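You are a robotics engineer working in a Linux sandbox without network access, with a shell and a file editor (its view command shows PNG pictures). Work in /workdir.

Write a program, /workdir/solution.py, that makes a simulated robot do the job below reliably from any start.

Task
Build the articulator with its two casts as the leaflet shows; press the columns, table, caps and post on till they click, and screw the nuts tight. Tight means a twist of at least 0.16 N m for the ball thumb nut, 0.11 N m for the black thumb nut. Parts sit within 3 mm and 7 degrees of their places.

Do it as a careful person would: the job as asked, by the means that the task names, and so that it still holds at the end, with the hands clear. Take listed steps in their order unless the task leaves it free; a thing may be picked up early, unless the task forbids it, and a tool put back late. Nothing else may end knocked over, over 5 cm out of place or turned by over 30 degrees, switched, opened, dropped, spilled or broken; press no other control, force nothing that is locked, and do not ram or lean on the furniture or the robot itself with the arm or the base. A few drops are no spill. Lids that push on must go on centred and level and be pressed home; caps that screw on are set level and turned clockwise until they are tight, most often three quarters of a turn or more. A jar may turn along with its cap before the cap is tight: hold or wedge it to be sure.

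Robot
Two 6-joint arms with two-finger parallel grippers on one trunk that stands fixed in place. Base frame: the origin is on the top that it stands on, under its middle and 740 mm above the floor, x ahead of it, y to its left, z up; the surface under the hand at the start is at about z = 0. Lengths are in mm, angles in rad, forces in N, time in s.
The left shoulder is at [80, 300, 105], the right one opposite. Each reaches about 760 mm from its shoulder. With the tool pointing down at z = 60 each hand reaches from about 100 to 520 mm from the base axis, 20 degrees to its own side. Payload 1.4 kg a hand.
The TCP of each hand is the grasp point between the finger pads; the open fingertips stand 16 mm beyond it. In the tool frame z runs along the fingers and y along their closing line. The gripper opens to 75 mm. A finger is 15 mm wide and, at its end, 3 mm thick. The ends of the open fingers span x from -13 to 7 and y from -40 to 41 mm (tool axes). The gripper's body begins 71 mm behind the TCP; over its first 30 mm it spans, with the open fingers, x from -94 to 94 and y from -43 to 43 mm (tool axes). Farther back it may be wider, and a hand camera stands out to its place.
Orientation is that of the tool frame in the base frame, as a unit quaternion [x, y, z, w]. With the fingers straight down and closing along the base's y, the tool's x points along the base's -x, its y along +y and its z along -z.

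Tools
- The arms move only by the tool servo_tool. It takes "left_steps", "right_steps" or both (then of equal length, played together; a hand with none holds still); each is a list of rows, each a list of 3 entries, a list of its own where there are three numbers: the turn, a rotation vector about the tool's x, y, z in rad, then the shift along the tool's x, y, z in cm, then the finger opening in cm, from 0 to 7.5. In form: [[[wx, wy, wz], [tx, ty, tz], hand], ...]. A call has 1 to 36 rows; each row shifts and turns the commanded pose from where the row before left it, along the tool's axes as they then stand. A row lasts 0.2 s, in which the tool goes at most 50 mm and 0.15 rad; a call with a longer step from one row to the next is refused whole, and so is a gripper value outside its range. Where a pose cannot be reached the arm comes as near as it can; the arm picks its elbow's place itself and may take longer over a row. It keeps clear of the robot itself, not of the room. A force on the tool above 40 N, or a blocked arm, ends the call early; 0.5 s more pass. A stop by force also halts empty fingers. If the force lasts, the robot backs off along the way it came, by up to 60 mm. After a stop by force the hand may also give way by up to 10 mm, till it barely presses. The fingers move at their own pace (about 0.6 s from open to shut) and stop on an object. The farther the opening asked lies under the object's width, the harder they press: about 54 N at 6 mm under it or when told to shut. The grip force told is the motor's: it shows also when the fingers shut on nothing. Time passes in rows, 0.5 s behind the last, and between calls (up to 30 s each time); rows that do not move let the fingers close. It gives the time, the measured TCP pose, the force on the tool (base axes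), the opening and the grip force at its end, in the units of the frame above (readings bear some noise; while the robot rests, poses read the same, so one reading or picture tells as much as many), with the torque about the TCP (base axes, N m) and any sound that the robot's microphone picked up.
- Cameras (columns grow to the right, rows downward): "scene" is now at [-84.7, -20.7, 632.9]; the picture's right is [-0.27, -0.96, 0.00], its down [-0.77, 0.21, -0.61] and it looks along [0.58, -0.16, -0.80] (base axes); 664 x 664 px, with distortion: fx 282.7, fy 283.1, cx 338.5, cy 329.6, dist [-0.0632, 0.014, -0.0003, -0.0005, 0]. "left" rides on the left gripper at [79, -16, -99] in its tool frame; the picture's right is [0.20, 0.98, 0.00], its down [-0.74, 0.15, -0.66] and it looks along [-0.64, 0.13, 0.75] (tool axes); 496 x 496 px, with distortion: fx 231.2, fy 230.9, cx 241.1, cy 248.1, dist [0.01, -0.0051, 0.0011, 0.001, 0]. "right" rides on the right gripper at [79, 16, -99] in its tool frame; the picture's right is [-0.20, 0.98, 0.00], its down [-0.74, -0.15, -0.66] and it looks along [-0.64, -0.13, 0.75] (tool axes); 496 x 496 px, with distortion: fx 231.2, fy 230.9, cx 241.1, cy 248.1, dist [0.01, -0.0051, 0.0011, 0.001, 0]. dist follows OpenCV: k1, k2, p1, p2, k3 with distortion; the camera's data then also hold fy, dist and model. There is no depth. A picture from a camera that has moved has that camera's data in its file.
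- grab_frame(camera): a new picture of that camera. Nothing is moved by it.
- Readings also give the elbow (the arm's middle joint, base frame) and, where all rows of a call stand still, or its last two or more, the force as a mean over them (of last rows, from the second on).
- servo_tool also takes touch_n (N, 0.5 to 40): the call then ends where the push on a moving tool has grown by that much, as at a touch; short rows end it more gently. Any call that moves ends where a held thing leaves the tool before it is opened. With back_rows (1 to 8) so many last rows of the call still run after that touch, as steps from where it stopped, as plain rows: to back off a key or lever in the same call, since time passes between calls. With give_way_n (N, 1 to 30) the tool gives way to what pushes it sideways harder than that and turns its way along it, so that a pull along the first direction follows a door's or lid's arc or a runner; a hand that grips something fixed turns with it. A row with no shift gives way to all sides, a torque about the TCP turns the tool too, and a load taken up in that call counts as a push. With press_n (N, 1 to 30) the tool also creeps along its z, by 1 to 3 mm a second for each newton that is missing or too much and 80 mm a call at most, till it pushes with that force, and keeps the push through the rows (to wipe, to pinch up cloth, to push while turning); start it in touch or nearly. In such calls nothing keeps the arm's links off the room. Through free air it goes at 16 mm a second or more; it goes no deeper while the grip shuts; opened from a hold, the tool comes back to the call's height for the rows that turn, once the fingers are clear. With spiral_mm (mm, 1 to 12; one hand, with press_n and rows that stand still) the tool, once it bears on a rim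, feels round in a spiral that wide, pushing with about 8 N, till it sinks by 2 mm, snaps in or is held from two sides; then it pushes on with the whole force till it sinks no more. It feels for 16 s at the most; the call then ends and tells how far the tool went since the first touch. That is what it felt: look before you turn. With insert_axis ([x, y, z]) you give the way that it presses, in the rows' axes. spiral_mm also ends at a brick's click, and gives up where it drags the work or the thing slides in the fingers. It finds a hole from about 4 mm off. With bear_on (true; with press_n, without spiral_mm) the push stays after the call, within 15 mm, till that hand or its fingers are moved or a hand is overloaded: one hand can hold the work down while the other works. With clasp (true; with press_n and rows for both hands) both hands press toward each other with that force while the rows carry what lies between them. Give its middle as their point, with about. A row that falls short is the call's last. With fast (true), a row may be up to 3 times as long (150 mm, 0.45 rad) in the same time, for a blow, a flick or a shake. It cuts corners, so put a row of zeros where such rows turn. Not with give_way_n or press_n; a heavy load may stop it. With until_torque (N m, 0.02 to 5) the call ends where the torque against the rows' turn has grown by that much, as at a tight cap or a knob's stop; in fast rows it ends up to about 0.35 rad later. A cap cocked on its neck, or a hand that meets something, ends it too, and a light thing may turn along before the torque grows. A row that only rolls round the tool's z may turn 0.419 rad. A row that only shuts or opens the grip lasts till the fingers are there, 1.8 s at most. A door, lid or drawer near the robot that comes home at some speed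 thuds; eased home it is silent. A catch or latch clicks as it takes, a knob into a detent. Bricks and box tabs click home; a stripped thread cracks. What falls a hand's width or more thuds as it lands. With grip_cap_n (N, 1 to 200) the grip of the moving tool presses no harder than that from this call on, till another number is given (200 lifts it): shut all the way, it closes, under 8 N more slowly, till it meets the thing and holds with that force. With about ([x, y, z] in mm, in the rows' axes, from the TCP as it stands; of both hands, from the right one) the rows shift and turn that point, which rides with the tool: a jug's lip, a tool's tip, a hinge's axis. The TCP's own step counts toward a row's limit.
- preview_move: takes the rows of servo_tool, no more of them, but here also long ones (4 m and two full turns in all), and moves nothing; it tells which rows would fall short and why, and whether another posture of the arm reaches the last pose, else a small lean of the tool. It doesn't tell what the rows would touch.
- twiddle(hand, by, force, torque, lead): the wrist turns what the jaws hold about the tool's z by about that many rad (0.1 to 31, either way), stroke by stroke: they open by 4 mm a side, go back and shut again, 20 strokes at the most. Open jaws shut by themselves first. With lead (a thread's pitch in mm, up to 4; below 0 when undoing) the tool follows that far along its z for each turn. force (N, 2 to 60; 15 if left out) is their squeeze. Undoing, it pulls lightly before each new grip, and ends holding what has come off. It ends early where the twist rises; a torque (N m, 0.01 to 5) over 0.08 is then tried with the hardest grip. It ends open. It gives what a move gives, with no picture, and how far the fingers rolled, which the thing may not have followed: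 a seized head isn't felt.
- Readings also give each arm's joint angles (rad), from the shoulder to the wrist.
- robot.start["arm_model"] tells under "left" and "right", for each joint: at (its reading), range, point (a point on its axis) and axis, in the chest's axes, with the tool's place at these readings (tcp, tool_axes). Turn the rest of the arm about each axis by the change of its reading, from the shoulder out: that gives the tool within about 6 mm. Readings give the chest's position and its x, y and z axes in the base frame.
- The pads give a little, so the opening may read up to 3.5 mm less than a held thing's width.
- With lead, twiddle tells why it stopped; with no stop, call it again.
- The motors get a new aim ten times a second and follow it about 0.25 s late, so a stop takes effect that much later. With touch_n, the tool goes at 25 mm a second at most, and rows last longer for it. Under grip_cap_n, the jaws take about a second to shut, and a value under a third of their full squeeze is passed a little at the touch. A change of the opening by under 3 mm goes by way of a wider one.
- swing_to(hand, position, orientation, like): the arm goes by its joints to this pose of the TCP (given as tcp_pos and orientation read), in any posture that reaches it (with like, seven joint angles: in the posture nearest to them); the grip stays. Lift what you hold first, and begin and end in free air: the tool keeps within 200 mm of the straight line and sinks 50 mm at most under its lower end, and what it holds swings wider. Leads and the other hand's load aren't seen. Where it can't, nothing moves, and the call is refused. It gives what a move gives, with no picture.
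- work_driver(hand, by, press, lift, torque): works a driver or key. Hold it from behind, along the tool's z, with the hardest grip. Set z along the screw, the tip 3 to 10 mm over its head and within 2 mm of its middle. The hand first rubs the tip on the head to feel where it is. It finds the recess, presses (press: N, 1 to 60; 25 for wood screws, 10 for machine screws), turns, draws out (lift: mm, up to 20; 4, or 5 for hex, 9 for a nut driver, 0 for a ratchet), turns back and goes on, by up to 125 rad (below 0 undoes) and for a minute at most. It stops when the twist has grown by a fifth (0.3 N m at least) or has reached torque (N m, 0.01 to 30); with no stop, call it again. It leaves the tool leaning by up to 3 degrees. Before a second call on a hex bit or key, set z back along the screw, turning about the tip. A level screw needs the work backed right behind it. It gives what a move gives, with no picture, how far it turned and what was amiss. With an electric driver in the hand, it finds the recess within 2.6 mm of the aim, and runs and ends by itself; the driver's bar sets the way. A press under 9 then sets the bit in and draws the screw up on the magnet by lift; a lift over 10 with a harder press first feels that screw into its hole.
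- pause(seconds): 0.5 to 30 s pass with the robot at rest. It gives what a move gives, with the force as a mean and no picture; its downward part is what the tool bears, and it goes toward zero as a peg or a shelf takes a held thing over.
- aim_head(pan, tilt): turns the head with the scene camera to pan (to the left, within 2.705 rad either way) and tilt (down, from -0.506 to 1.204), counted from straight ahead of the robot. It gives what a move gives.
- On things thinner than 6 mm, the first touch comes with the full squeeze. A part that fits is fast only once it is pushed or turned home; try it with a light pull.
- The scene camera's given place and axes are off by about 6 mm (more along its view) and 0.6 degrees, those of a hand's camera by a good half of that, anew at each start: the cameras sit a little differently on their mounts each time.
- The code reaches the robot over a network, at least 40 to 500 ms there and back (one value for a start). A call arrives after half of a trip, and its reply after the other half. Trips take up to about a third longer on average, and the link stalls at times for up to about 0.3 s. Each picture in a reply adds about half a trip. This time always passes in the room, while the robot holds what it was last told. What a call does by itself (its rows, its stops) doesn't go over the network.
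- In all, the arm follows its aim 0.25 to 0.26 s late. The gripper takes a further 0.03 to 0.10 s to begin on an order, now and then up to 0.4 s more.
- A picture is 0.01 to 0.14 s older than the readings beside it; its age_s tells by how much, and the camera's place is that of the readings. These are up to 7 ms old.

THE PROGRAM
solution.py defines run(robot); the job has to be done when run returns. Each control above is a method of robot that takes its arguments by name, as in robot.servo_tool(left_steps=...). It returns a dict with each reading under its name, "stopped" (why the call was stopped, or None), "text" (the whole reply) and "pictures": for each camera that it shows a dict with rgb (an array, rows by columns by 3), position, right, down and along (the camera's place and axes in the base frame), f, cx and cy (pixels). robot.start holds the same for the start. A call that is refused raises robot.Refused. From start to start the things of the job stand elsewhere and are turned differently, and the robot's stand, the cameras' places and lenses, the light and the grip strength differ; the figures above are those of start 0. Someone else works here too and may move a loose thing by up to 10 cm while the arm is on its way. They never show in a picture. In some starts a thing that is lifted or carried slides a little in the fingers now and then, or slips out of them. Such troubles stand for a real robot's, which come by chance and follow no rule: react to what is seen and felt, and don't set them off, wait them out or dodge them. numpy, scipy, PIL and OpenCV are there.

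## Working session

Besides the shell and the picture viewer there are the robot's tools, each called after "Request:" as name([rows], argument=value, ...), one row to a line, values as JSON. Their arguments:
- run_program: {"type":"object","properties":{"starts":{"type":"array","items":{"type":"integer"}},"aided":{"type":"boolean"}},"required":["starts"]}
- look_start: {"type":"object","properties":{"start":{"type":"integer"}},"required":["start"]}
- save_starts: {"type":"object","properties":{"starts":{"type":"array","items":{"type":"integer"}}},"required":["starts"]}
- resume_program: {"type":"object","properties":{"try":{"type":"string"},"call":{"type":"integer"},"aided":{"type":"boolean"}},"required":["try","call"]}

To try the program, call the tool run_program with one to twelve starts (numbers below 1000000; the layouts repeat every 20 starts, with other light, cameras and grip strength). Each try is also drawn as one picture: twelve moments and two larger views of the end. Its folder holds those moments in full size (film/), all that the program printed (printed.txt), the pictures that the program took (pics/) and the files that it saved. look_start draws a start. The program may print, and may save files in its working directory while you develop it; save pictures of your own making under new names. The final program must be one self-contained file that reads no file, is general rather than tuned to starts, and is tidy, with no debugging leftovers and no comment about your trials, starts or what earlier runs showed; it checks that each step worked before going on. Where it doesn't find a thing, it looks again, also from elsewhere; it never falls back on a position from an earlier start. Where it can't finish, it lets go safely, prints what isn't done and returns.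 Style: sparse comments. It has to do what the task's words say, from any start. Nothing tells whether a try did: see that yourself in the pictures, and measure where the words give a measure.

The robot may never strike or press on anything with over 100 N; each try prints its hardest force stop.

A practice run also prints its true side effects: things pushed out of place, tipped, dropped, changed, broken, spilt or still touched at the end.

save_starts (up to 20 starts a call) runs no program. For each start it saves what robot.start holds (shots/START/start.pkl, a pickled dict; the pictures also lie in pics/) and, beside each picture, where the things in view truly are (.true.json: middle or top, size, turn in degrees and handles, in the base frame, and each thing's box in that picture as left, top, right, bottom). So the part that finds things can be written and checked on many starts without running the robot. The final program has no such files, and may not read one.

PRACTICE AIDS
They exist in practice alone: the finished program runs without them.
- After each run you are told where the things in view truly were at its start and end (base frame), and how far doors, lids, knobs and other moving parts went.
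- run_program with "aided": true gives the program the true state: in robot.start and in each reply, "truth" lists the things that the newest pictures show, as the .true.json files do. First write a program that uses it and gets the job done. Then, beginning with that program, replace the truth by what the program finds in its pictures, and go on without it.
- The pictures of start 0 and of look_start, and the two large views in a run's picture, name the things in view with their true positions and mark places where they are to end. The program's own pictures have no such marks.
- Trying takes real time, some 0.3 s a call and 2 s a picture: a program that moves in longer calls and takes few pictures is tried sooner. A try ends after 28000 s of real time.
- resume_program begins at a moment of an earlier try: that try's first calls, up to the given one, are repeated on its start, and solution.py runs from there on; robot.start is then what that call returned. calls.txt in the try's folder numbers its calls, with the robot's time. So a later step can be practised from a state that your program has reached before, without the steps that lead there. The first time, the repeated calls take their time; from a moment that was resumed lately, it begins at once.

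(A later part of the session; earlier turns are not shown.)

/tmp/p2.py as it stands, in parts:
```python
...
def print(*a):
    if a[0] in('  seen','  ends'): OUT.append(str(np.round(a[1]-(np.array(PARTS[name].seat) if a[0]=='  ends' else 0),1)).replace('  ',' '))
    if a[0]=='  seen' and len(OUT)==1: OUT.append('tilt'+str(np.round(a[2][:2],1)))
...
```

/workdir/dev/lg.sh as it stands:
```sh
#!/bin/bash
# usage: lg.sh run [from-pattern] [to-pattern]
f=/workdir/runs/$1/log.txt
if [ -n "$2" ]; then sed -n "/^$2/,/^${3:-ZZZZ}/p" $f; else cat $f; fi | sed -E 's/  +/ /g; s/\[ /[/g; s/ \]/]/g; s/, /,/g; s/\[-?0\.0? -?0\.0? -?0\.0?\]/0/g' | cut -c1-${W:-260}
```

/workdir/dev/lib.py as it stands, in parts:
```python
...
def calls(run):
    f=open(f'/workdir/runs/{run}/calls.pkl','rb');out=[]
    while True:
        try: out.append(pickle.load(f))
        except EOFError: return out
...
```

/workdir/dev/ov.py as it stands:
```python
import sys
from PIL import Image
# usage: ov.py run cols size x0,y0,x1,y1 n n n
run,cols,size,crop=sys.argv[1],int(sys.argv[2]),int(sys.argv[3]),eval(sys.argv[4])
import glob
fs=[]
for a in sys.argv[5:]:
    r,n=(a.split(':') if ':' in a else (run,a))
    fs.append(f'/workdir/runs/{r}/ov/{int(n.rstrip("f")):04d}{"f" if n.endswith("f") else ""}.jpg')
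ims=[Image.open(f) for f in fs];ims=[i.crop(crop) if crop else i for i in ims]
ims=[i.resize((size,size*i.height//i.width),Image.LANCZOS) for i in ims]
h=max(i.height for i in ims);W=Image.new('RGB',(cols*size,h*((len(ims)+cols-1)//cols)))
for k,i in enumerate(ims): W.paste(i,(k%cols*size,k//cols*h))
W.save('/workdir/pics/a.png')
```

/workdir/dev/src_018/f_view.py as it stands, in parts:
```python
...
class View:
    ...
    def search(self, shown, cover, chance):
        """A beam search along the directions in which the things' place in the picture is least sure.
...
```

View /workdir/pics/a.png

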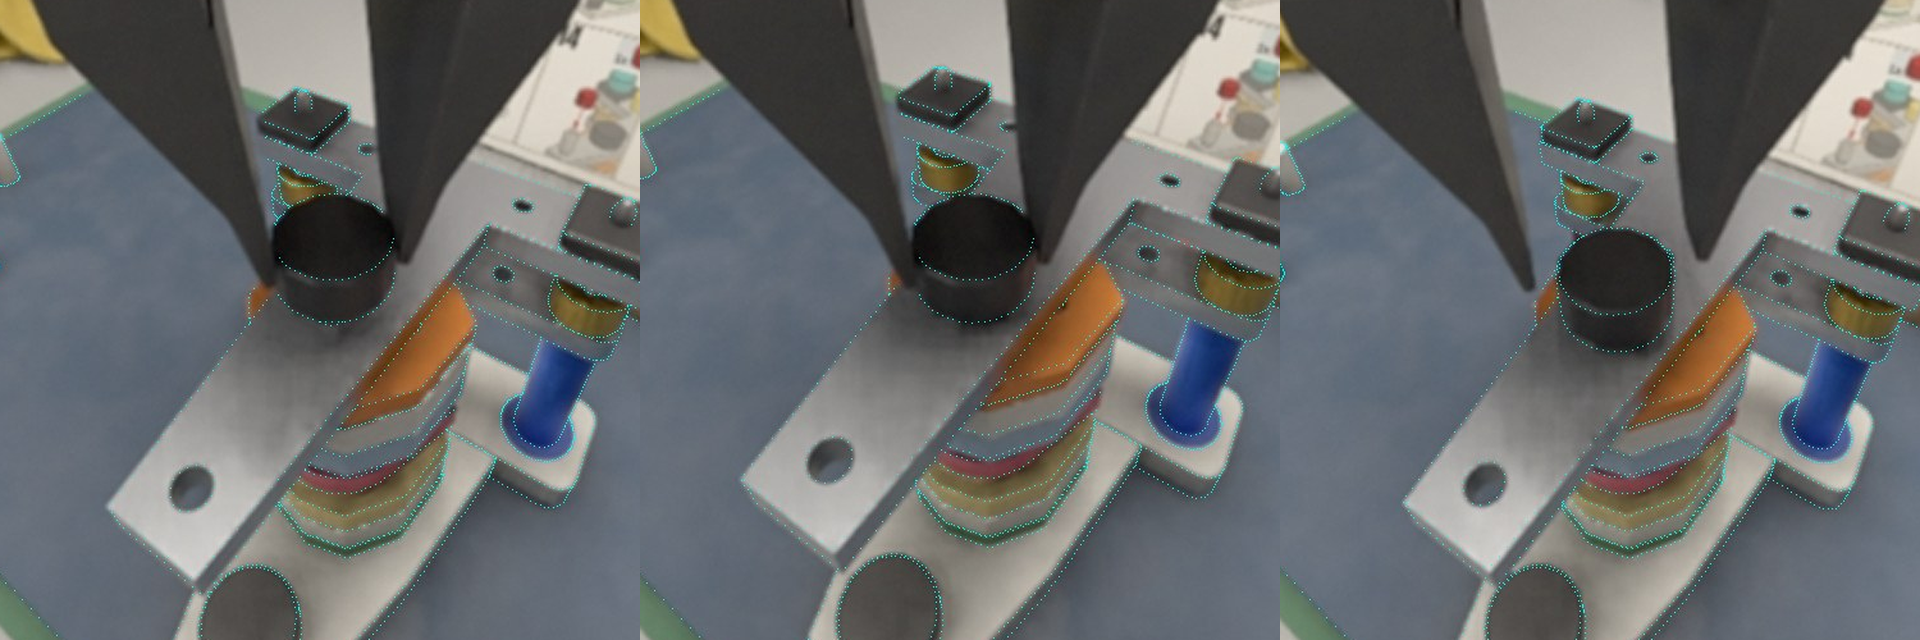

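```bash
cd /workdir; W=330 dev/lg.sh 018_start44 "ADD left teal cap" | grep -vE "^SNAP" | sed -E 's/ M \[[^]]*\]//' | head -22; grep -n "force" runs/018_start44/log.txt | cut -c1-250;  grep -nE "^ADD|lost its|not where|not found" runs/018_start44/log.txt | tail -12
```

```text
ADD left teal cap
 plan 2.8s right c0.40 grip0 pitch 16 slant 16 yaw 74
359 t972 l=16rows [173.9 474. -117.6] [-0.62 0.08 -1.21] g23 -> [314.3,390.1,219.3] F [2.8,0.9,3.0] gap 23.1 0.1
360 t978 r=24rows [-127.7 613.1 218.5] [-0.75 0.05 -1.41] g36 -> [237.1,165.4,77.0] F [4.0,12.3,2.3] gap 36.2 0.1
361 LOOK right 0.4s all 0.89 {'left teal cap': [0.8,180.86,0.95,1.0]}
362 t981 r=4rows [9.6 2.1 33.] 0 g36 -> [235.9,167.8,43.8] F [2.1,4.8,0.9] gap 36.2 0.1
363 LOOK right 0.3s all 0.84 {}
364 t983 r=2rows [1.9 1.5 5.3] 0 g36 -> [234.7,168.3,38.9] F [1.3,2.8,2.1] gap 36.2 0.0
365 t984 r=1rows 0 0 g0 grip_cap_n=200 -> [234.7,168.9,39.4] F [-2.3,-7.0,-0.3] gap 21.0 50.2
366 t985 r=2rows [-5.4 -0.6 -15.] 0 g0 -> [235.4,169.7,54.6] F [-2.7,-7.4,-1.9] gap 21.0 50.0
367 t989 r=14rows [78.6 -171.1 -177.2] [0.16 0.02 0.48] g0 -> [310.3,-27.7,197.7] F [3.4,3.6,3.3] gap 21.0 50.2
368 LOOK right 0.8s all 0.83 {'orange plate': [0.31,128.45,0.63,0.18],'black nut': [0.61,254.24,0.87,0.46],'red cap': [0.68,28.82,0.13,0.21],'left teal cap': [0.95,108.12,0.6,0.57]}
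369 t992 r=4rows [5.2 0.5 13.7] [0. -0.01 0.] g0 -> [308.8,-27.7,183.2] F [4.3,4.8,3.7] gap 21.0 50.1
370 LOOK right 0.7s all 0.82 {'orange plate': [0.4,150.13,0.7,0.21],'left teal cap': [0.94,108.87,0.6,0.58]}
 off [-0.54 -0.95 -1.53] [-0.27 0.7 -0.] in hand [2.69 -0.16 22.18]
371 t995 r=8rows [5.7 0.6 17.8] [0. -0.01 -0.] g0 touch_n=14 -> [308.9,-26.5,169.1] F [-2.1,-2.1,5.8] gap 21.0 49.9
372 LOOK right 0.7s all 0.78 {'orange plate': [0.51,156.0,0.7,0.21],'left lock pin': [0.6,56.8,0.41,0.28],'left teal cap': [0.92,108.72,0.6,0.58]}
 seen [0.2 0.46 0.27] [0.7 -0.13 0.]
373 t998 r=5rows [3. 0.4 8.5] 0 g0 -> [308.8,-26.3,166.2] F [-0.7,-1.8,22.2] gap 21.0 50.2
374 t1001 r=8rows [-8. -1.2 -26.1] 0 g0 -> [309.1,-26.7,181.1] F [3.4,3.2,0.3] gap 21.0 49.8
 FIND 3.6s {} still ['base']
375 LOOK right 8.6s all 0.45 {'base': [0.54,178.48,0.51,0.12],'rack': [0.2,57.64,0.02,0.13],'red column': [0.15,45.03,0.62,0.24],'blue column': [0.52,74.17,0.45,0.3],'cross bar': [0.51,350.83,0.73,0.39],'left ball nut': [0.43,77.06,0.77,0.27],'orange plate': [0.57,161.69,0.82,0.22],'upper frame': [0.24,1163.65,0.84,0.57],'black 
82:59 t177  r=13rows [ 3.9  0.  30.4] [-0.01 -0.    0.  ] g0 touch_n=14 -> [310.1, -83.3, 113.8] F [1.0, 1.2, 1.5] M [-0.14, 0.05, 0.04] gap 21.4 49.6 stopped in row 13 (right hand): the force on the tool change
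261:192 t553  r=8rows [-5.6  0.6 17.6] [ 0. -0. -0.] g0 touch_n=14 -> [248.0, -72.2, 49.7] F [-1.0, -1.4, 0.3] M [-0.03, 0.02, -0.02] gap 61.3 50.1 stopped in row 8 (right hand): the force on the tool changed
304:223 t626  r=8rows [ 9.4 -0.  15. ] [ 0.   -0.01  0.  ] g0 touch_n=14 -> [250.1, -85.3, 74.2] F [-3.7, -2.7, 1.6] M [-0.03, 0.02, -0.04] gap 61.6 50.2 stopped in row 8 (right hand): the force on the tool changed
643:463 t1294  r=7rows [ 4.9 -1.1 12.1] [0.   0.01 0.  ] g0 touch_n=10 -> [338.0, -285.6, 47.1] F [-2.4, -1.1, 16.9] M [0.0, 0.02, -0.03] gap 21.6 50.0 stops so far: 1, the hardest at 44 N stopped in row 4 (right hand): the force on the tool passed 
471:ADD post
492:ADD left teal cap
515:the red column has lost its place
549:ADD left teal cap
560:the red column has lost its place
629:ADD left teal cap
717:ADD left teal cap
725:the left teal cap is not where it was
793:ADD left teal cap
806:the red column has lost its place
904:not found: base
908:the red column has lost its place
```

```bash
cd /workdir; python3 dev/ov.py 018_start44 4 490 None 370 372 375 378;  W=250 dev/lg.sh 018_start44 "375 LOOK" | grep -vE "^SNAP" | sed -E 's/ M \[[^]]*\]//' | sed -n '3,8p;33,50p'; grep -n "stops so far" runs/018_start44/log.txt | head -1 | cut -c1-200
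```

```text
376 t1013 r=11rows [59.1 -18.5 -42.8] [0.03 0.12 0.3] g0 -> [267.3,-81.0,206.1] F [0.5,0.7,-4.1] gap 21.0 49.7
377 LOOK right 0.6s all 0.87 {'left lock pin': [0.69,60.03,0.09,0.58],'left teal cap': [0.95,107.73,0.71,0.57]}
 FIND 2.7s {} still ['base']
378 t1021 r=17rows [-20.5 -328.8 -17.8] [0.28 -0.21 0.76] g0 -> [307.7,-393.9,216.4] F [2.2,0.0,0.0] gap 21.0 50.2
379 LOOK scene 0.2s all 0.98 {}
 FIND 2.2s {} still ['base']
397 t1084 l=8rows [99.7 -219.2 -11.8] [0.25 0.24 0.64] g75 -> [230.2,175.3,205.5] F [3.1,-2.1,3.3] gap 75.0 0.0
398 LOOK left 0.3s all 0.84 {}
 FIND 1.8s {'base': ([310,-85],0,[0.93,604.76,0.9,0.51])} still []
ADD left teal cap
399 t1089 l=6rows [-77.4 227.9 -0.7] [-0.25 -0.24 -0.64] g75 -> [308.7,390.6,216.3] F [-2.5,-2.1,-4.5] gap 75.0 0.1
400 t1096 r=29rows [-82.9 513.5 194.3] [-0.5 0.22 -1.4] g0 -> [229.9,73.9,57.9] F [-1.5,-0.7,2.8] gap 21.0 49.7
401 LOOK right 1.2s all 0.75 {'base': [0.62,530.09,0.74,0.19],'left teal cap': [0.8,115.99,0.91,0.57]}
402 t1099 r=4rows [3.6 1.7 14.8] [-0. 0.02 0.] g0 -> [229.5,74.7,51.9] F [1.4,2.4,21.3] gap 21.0 49.6
403 LOOK right 2.1s all 0.80 {'left teal cap': [0.88,111.82,0.91,0.56]}
 off [4.03 2.78 10.38] [-1.54 -0.05 0.01] in hand [0.47 -0.5 23.94]
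404 t1103 r=3rows [3.2 0.9 2.] [-0.01 -0.04 0.] g0 -> [228.5,73.1,50.7] F [0.5,2.4,22.8] gap 21.4 50.2
 FIND 1.9s {} still ['base']
405 LOOK right 3.7s all 0.58 {'base': [0.3,448.82,0.78,0.16],'red column': [0.24,85.66,0.51,0.17],'left teal cap': [0.91,107.12,0.86,0.56]}
the red column has lost its place
406 t1116 r=36rows [67.4 -112.9 -178.1] [0.07 -0.01 0.64] g0 -> [243.9,-75.2,197.5] F [0.9,2.0,-2.5] gap 21.7 50.1
407 t1117 r=1rows [2.6 -3.2 -4.2] [0. -0. 0.02] g0 -> [241.4,-79.6,202.0] F [1.5,2.7,-0.8] gap 21.7 50.1
408 LOOK right 0.5s all 0.91 {'left teal cap': [0.79,110.7,0.83,0.56]}
 FIND 2.0s {} still ['base']
643:463 t1294  r=7rows [ 4.9 -1.1 12.1] [0.   0.01 0.  ] g0 touch_n=10 -> [338.0, -285.6, 47.1] F [-2.4, -1.1, 16.9] M [0.0, 0.02, -0.03] gap 21.6 50.0 stops so far: 1, the hardest at 44 N stopped in Traceback (most recent call last):
  File "/workdir/dev/ov.py", line 10, in <module>
    ims=[Image.open(f) for f in fs];ims=[i.crop(crop) if crop else i for i in ims]
         ~~~~~~~~~~^^^
    fp = builtins.open(filename, "rb")
FileNotFoundError: [Errno 2] No such file or directory: '/workdir/runs/018_start44/ov/0378.jpg'
```

View /workdir/pics/a.png

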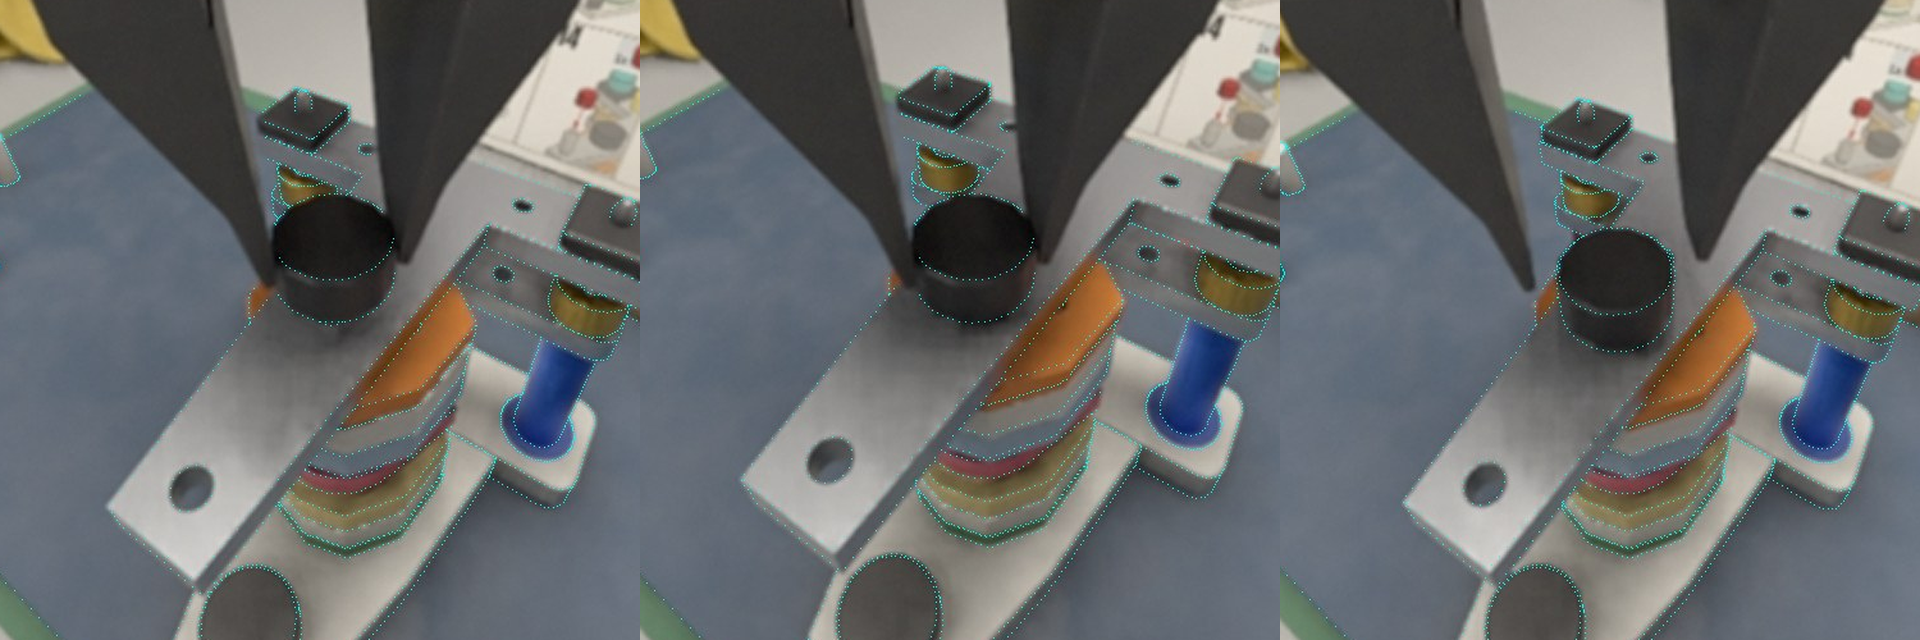

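```bash
cd /workdir; python3 dev/ov.py 018_start44 4 490 None 370 372 375 377; sed -n '492,513p' runs/018_start44/log.txt | grep -E "^37[1-4] t" | cut -c1-260; python3 - <<'E'
exec(open('/workdir/dev/lib.py').read())
C=calls('018_start44')
for n in (371,372,373,374,375,376): 
    r=C[n][2];print(n,C[n][0],r.get('heard'),[l for l in r.get('text','').split('\n') if 'heard' in l or 'stop' in l])
E
```

```text
371 t995  r=8rows [ 5.7  0.6 17.8] [ 0.   -0.01 -0.  ] g0 touch_n=14 -> [308.9, -26.5, 169.1] F [-2.1, -2.1, 5.8] M [-0.02, 0.04, 0.01] gap 21.0 49.9
373 t998  r=5rows [3.  0.4 8.5] [-0.  0. -0.] g0 -> [308.8, -26.3, 166.2] F [-0.7, -1.8, 22.2] M [-0.18, 0.27, 0.05] gap 21.0 50.2
374 t1001  r=8rows [ -8.   -1.2 -26.1] [-0. -0.  0.] g0 -> [309.1, -26.7, 181.1] F [3.4, 3.2, 0.3] M [0.09, -0.01, -0.01] gap 21.0 49.8
371 servo_tool None []
372 grab_frame None []
373 servo_tool None []
374 servo_tool None []
375 grab_frame None []
376 servo_tool None []
```

View /workdir/pics/a.png

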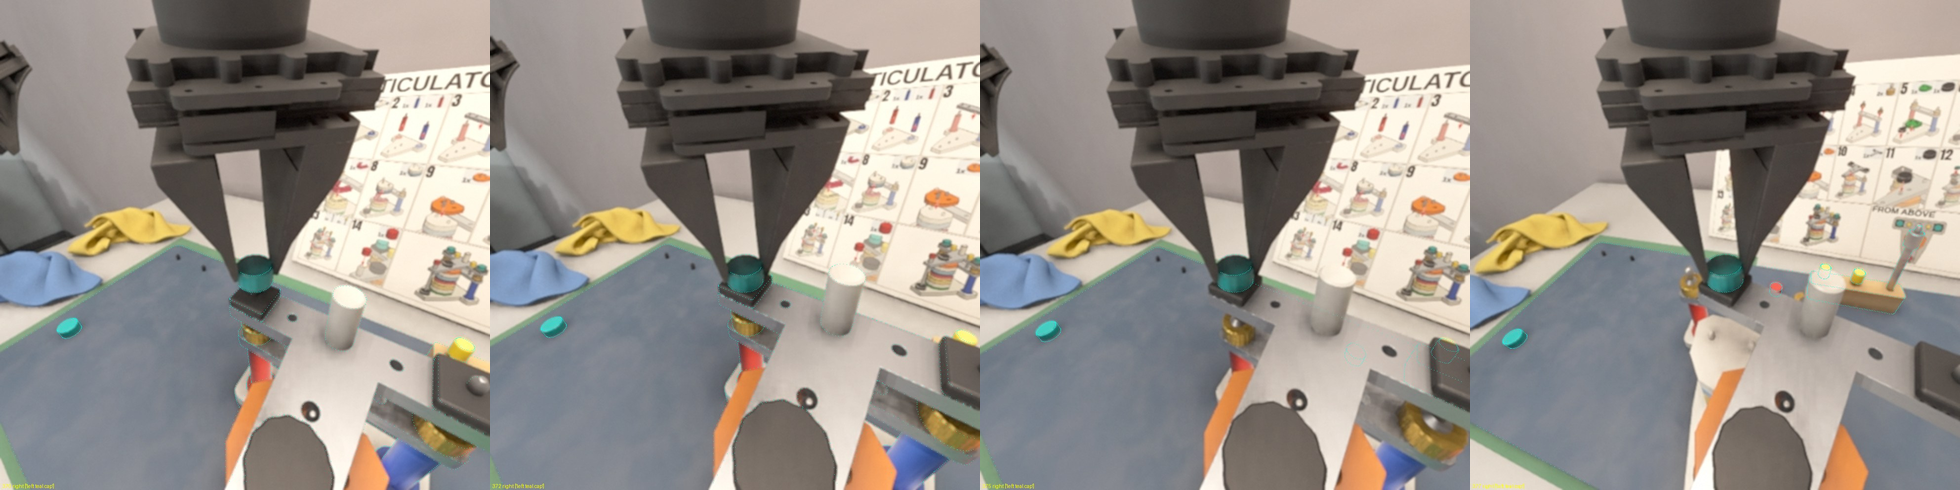

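```bash
cd /workdir; python3 - <<'E'
exec(open('/workdir/dev/lib.py').read())
C=calls('018_start44')
for n in range(366,376): 
    r=C[n][2];print(n,C[n][0],{k:v for k,v in r.items() if not k.startswith(('left_','right_','chest','head p','pictures','text'))},[l[:100] for l in r.get('text','').split('\n') if l and not l.startswith(('left_','right_','chest','head p','time'))])
E
for r in runs/018*; do echo $r $(grep -oE "heard: [a-z ,]+|^ADD (red col|blue col|incisal t|post|left teal|right teal|red cap)" $r/log.txt | sed 's/ADD //; s/heard: /#/' | paste -sd' '); done
```

```text
366 servo_tool {'stopped': None, 'time': 985.0, "right joints allow a turn about the tool's z of": [2.094, -2.094]} ["right joints allow a turn about the tool's z of: [2.094, -2.094]"]
367 servo_tool {'stopped': None, 'time': 988.9, "right joints allow a turn about the tool's z of": [2.094, -2.094]} ["right joints allow a turn about the tool's z of: [2.094, -2.094]"]
368 grab_frame {'stopped': None, 'taken': ''} ['taken']
369 servo_tool {'stopped': None, 'time': 991.8, "right joints allow a turn about the tool's z of": [1.92, -2.269]} ["right joints allow a turn about the tool's z of: [1.92, -2.269]"]
370 grab_frame {'stopped': None, 'taken': ''} ['taken']
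371 servo_tool {'stopped': None, 'time': 995.4, "right joints allow a turn about the tool's z of": [1.92, -2.269]} ["right joints allow a turn about the tool's z of: [1.92, -2.269]"]
372 grab_frame {'stopped': None, 'taken': ''} ['taken']
373 servo_tool {'stopped': None, 'time': 998.4, "right joints allow a turn about the tool's z of": [1.92, -2.269]} ["right joints allow a turn about the tool's z of: [1.92, -2.269]"]
374 servo_tool {'stopped': None, 'time': 1000.8, "right joints allow a turn about the tool's z of": [1.92, -2.269]} ["right joints allow a turn about the tool's z of: [1.92, -2.269]"]
375 grab_frame {'stopped': None, 'taken': ''} ['taken']
runs/018_start36 red col #snap blue col #snap incisal t #snap post #snap left teal #snap right teal #snap red cap #snap
runs/018_start37 red col #snap blue col #snap incisal t #snap post #snap left teal #snap right teal #snap red cap #snap
runs/018_start38 red col #snap blue col #snap incisal t incisal t #snap post #snap left teal #snap right teal #snap red cap #snap
runs/018_start39 red col #snap blue col #snap incisal t #snap post #snap left teal #snap right teal #snap red cap #snap
runs/018_start40 red col #snap blue col #snap incisal t #snap post #snap left teal #snap right teal #snap red cap #snap
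runs/018_start41 red col #snap blue col #snap incisal t #snap post #snap left teal #snap right teal #snap red cap #snap
runs/018_start42 red col #snap blue col #snap incisal t incisal t #snap
runs/018_start43 red col #snap blue col #snap incisal t incisal t incisal t #snap #thud stopped in row post #snap left teal #snap right teal #snap red cap #snap stopped in row
runs/018_start44 red col #snap blue col #snap incisal t #snap post #snap left teal left teal left teal left teal left teal
runs/018_start45 red col #snap stopped in row blue col #snap incisal t #snap post #snap left teal #snap right teal #snap stopped in row red cap #snap stopped in row
runs/018_start46 red col #snap blue col #snap incisal t #snap post #snap left teal #snap right teal #snap red cap #snap
runs/018_start47 red col #snap blue col #snap incisal t #snap post #snap left teal #snap right teal #snap red cap #snap
```

```bash
cd /workdir; cat > /tmp/t11.py <<'E'
exec(open('/workdir/dev/lib.py').read())
import re
for s in range(36,48):
    C=calls(f'018_start{s}');prev=None;out=[];g=0
    for i,c in enumerate(C[1:],1):
        n,k,r=c
        if r is None: continue
        if n!='servo_tool':
            g+='heard' in r;continue
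        h='left' if 'left_steps' in k else 'right'
        if 'until_torque' in k:
            d=np.array(r[h+'_tcp_pos'])-prev[h+'_tcp_pos'];m=re.search(r'grew by ([\d.]+)',r['stopped'] or '')
            t=f"{'F' if k.get('fast') else 'S'}{k['grip_cap_n']:.0f} "+(f"TQ{m.group(1)}" if m else f"M{r[h+'_moment'][2]:.2f}")+(f" g{r[h+'_finger_gap']:.0f}" if r[h+'_finger_gap']<22 else '')
            if out and i-last>15: out.append('||')
            out.append(t);last=i
        prev=r
    print(s,g,', '.join(out))
print([x for x in (c[2]['stopped'] for c in C[1:] if c[2]) if x and 'torque' in x][:2])
E
python3 /tmp/t11.py; for r in runs/018*; do echo $r $(grep -A1 "^  seen" $r/log.txt | grep -E "^[0-9]+ t[0-9]+ +[lr]=[0-9]+rows.* g0 ->" | grep -E "F \[[^]]*, (1[5-9]|[23][0-9])\.[0-9]\]" | sed -E 's/.*F \[[^]]*, ([0-9.]+)\].*gap ([0-9.]+) [0-9.]+/F\1 g\2/' | paste -sd'|'); done
```

```text
36 0 F22 M-0.05, S40 M0.07, S40 M0.07, F22 M0.24, S40 M0.36, S44 M0.23, S48 M0.31, S52 M0.50, S56 M0.38, S60 M-0.06, ||, F22 M-0.13, S40 M-0.14, ||, F22 M-0.08, S24 M0.05, S24 M0.07, F22 M-0.13, S24 M-0.08
37 0 F22 M0.08, F22 M0.12, F22 M0.24, S40 M0.28, S44 M-0.07, ||, F22 M0.10, F22 M0.23, S40 M0.31, S44 M0.33, S48 M-0.26, ||, F22 M0.32, S24 M0.23, S28 M0.00
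38 0 F22 M0.08, F22 M-0.12, S40 M-0.11, ||, F22 M0.25, S40 M0.49, S44 M-0.24, ||, S24 M0.30, S28 M0.35, S32 M-0.16
39 0 F22 M0.10, F22 M0.27, S40 M0.33, S44 M0.39, S48 M0.62, S52 M0.59, S56 M0.67, S60 M0.61, S64 M-0.02, ||, F22 M0.22, S40 M0.22, S44 M-0.17, ||, F22 M-0.07, S24 M0.07, S24 M0.09, F22 M-0.05, S24 M0.30, S28 M0.47, S32 M0.00
40 0 F22 M0.09, F22 M0.25, S40 M0.20, S44 M-0.15, ||, F22 M0.25, S40 M0.32, S44 M0.38, S48 M-0.17, ||, F22 M0.36, S24 M0.40, S28 M0.42, S32 M-0.18
41 0 F22 M0.07, F22 M-0.04, S40 M0.07, S40 M0.25, S44 M0.28, S48 M-0.02, ||, F22 M0.07, F22 M0.28, S40 M-0.12, ||, F22 M-0.26, S24 M0.03
42 0 F22 M0.12, F22 M-0.07, S40 M-0.05, ||, F22 M0.09, F22 M0.12, F22 M-0.12, S40 M-0.16
43 0 F22 M0.18, S40 M-0.09, ||, F22 M-0.05, S40 M0.26, S44 M0.37, S48 M-0.16, ||, F22 M0.08, F22 M0.32, S24 M0.24, S28 M0.20, S32 M0.24, S36 M0.27, S40 M0.34, S44 M0.58, S48 M0.67, S52 M0.61, S56 M0.68, F22 M-0.24, S24 M-0.15
44 0 F22 M0.12, F22 M-0.07, S40 M-0.06, ||, F22 M-0.09, S40 M-0.08, ||, F22 M0.39, S24 M0.43, S28 M-0.10
45 0 F22 M0.06, F22 M0.17, S40 M-0.09, ||, F22 M0.08, F22 M0.22, S40 M0.20, S44 M-0.14, ||, F22 M-0.05, S24 M0.09, S24 M0.01
46 0 F22 M0.27, S40 M-0.06, ||, F22 M-0.12, S40 M-0.08, ||, F22 M-0.08, S24 M0.07, S24 M0.09, F22 M0.43, S24 M-0.16
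47 0 F22 M-0.04, S40 M0.31, S44 M-0.27, ||, F22 M0.26, S40 M-0.02, ||, F22 M0.06, F22 M-0.13, S24 M-0.05
['stopped in row 15 (right hand): the torque grew by the amount asked; the commanded pose is now the measured one', 'stopped in row 10 (right hand): the torque grew by the amount asked; the commanded pose is now the measured one']
runs/018_start36 F19.1 g21.7 heard: snap
runs/018_start37 F20.2 g21.5 heard: snap|F21.7 g16.4
runs/018_start38
runs/018_start39 F18.7 g21.8 heard: snap
runs/018_start40 F19.6 g21.8 heard: snap
runs/018_start41
runs/018_start42
runs/018_start43 F19.4 g30.5 heard: snap|F19.4 g22.1 heard: snap
runs/018_start44 F22.2 g21.0
runs/018_start45 F17.4 g21.6 heard: snap
runs/018_start46
runs/018_start47 F19.5 g21.6 heard: snap
```

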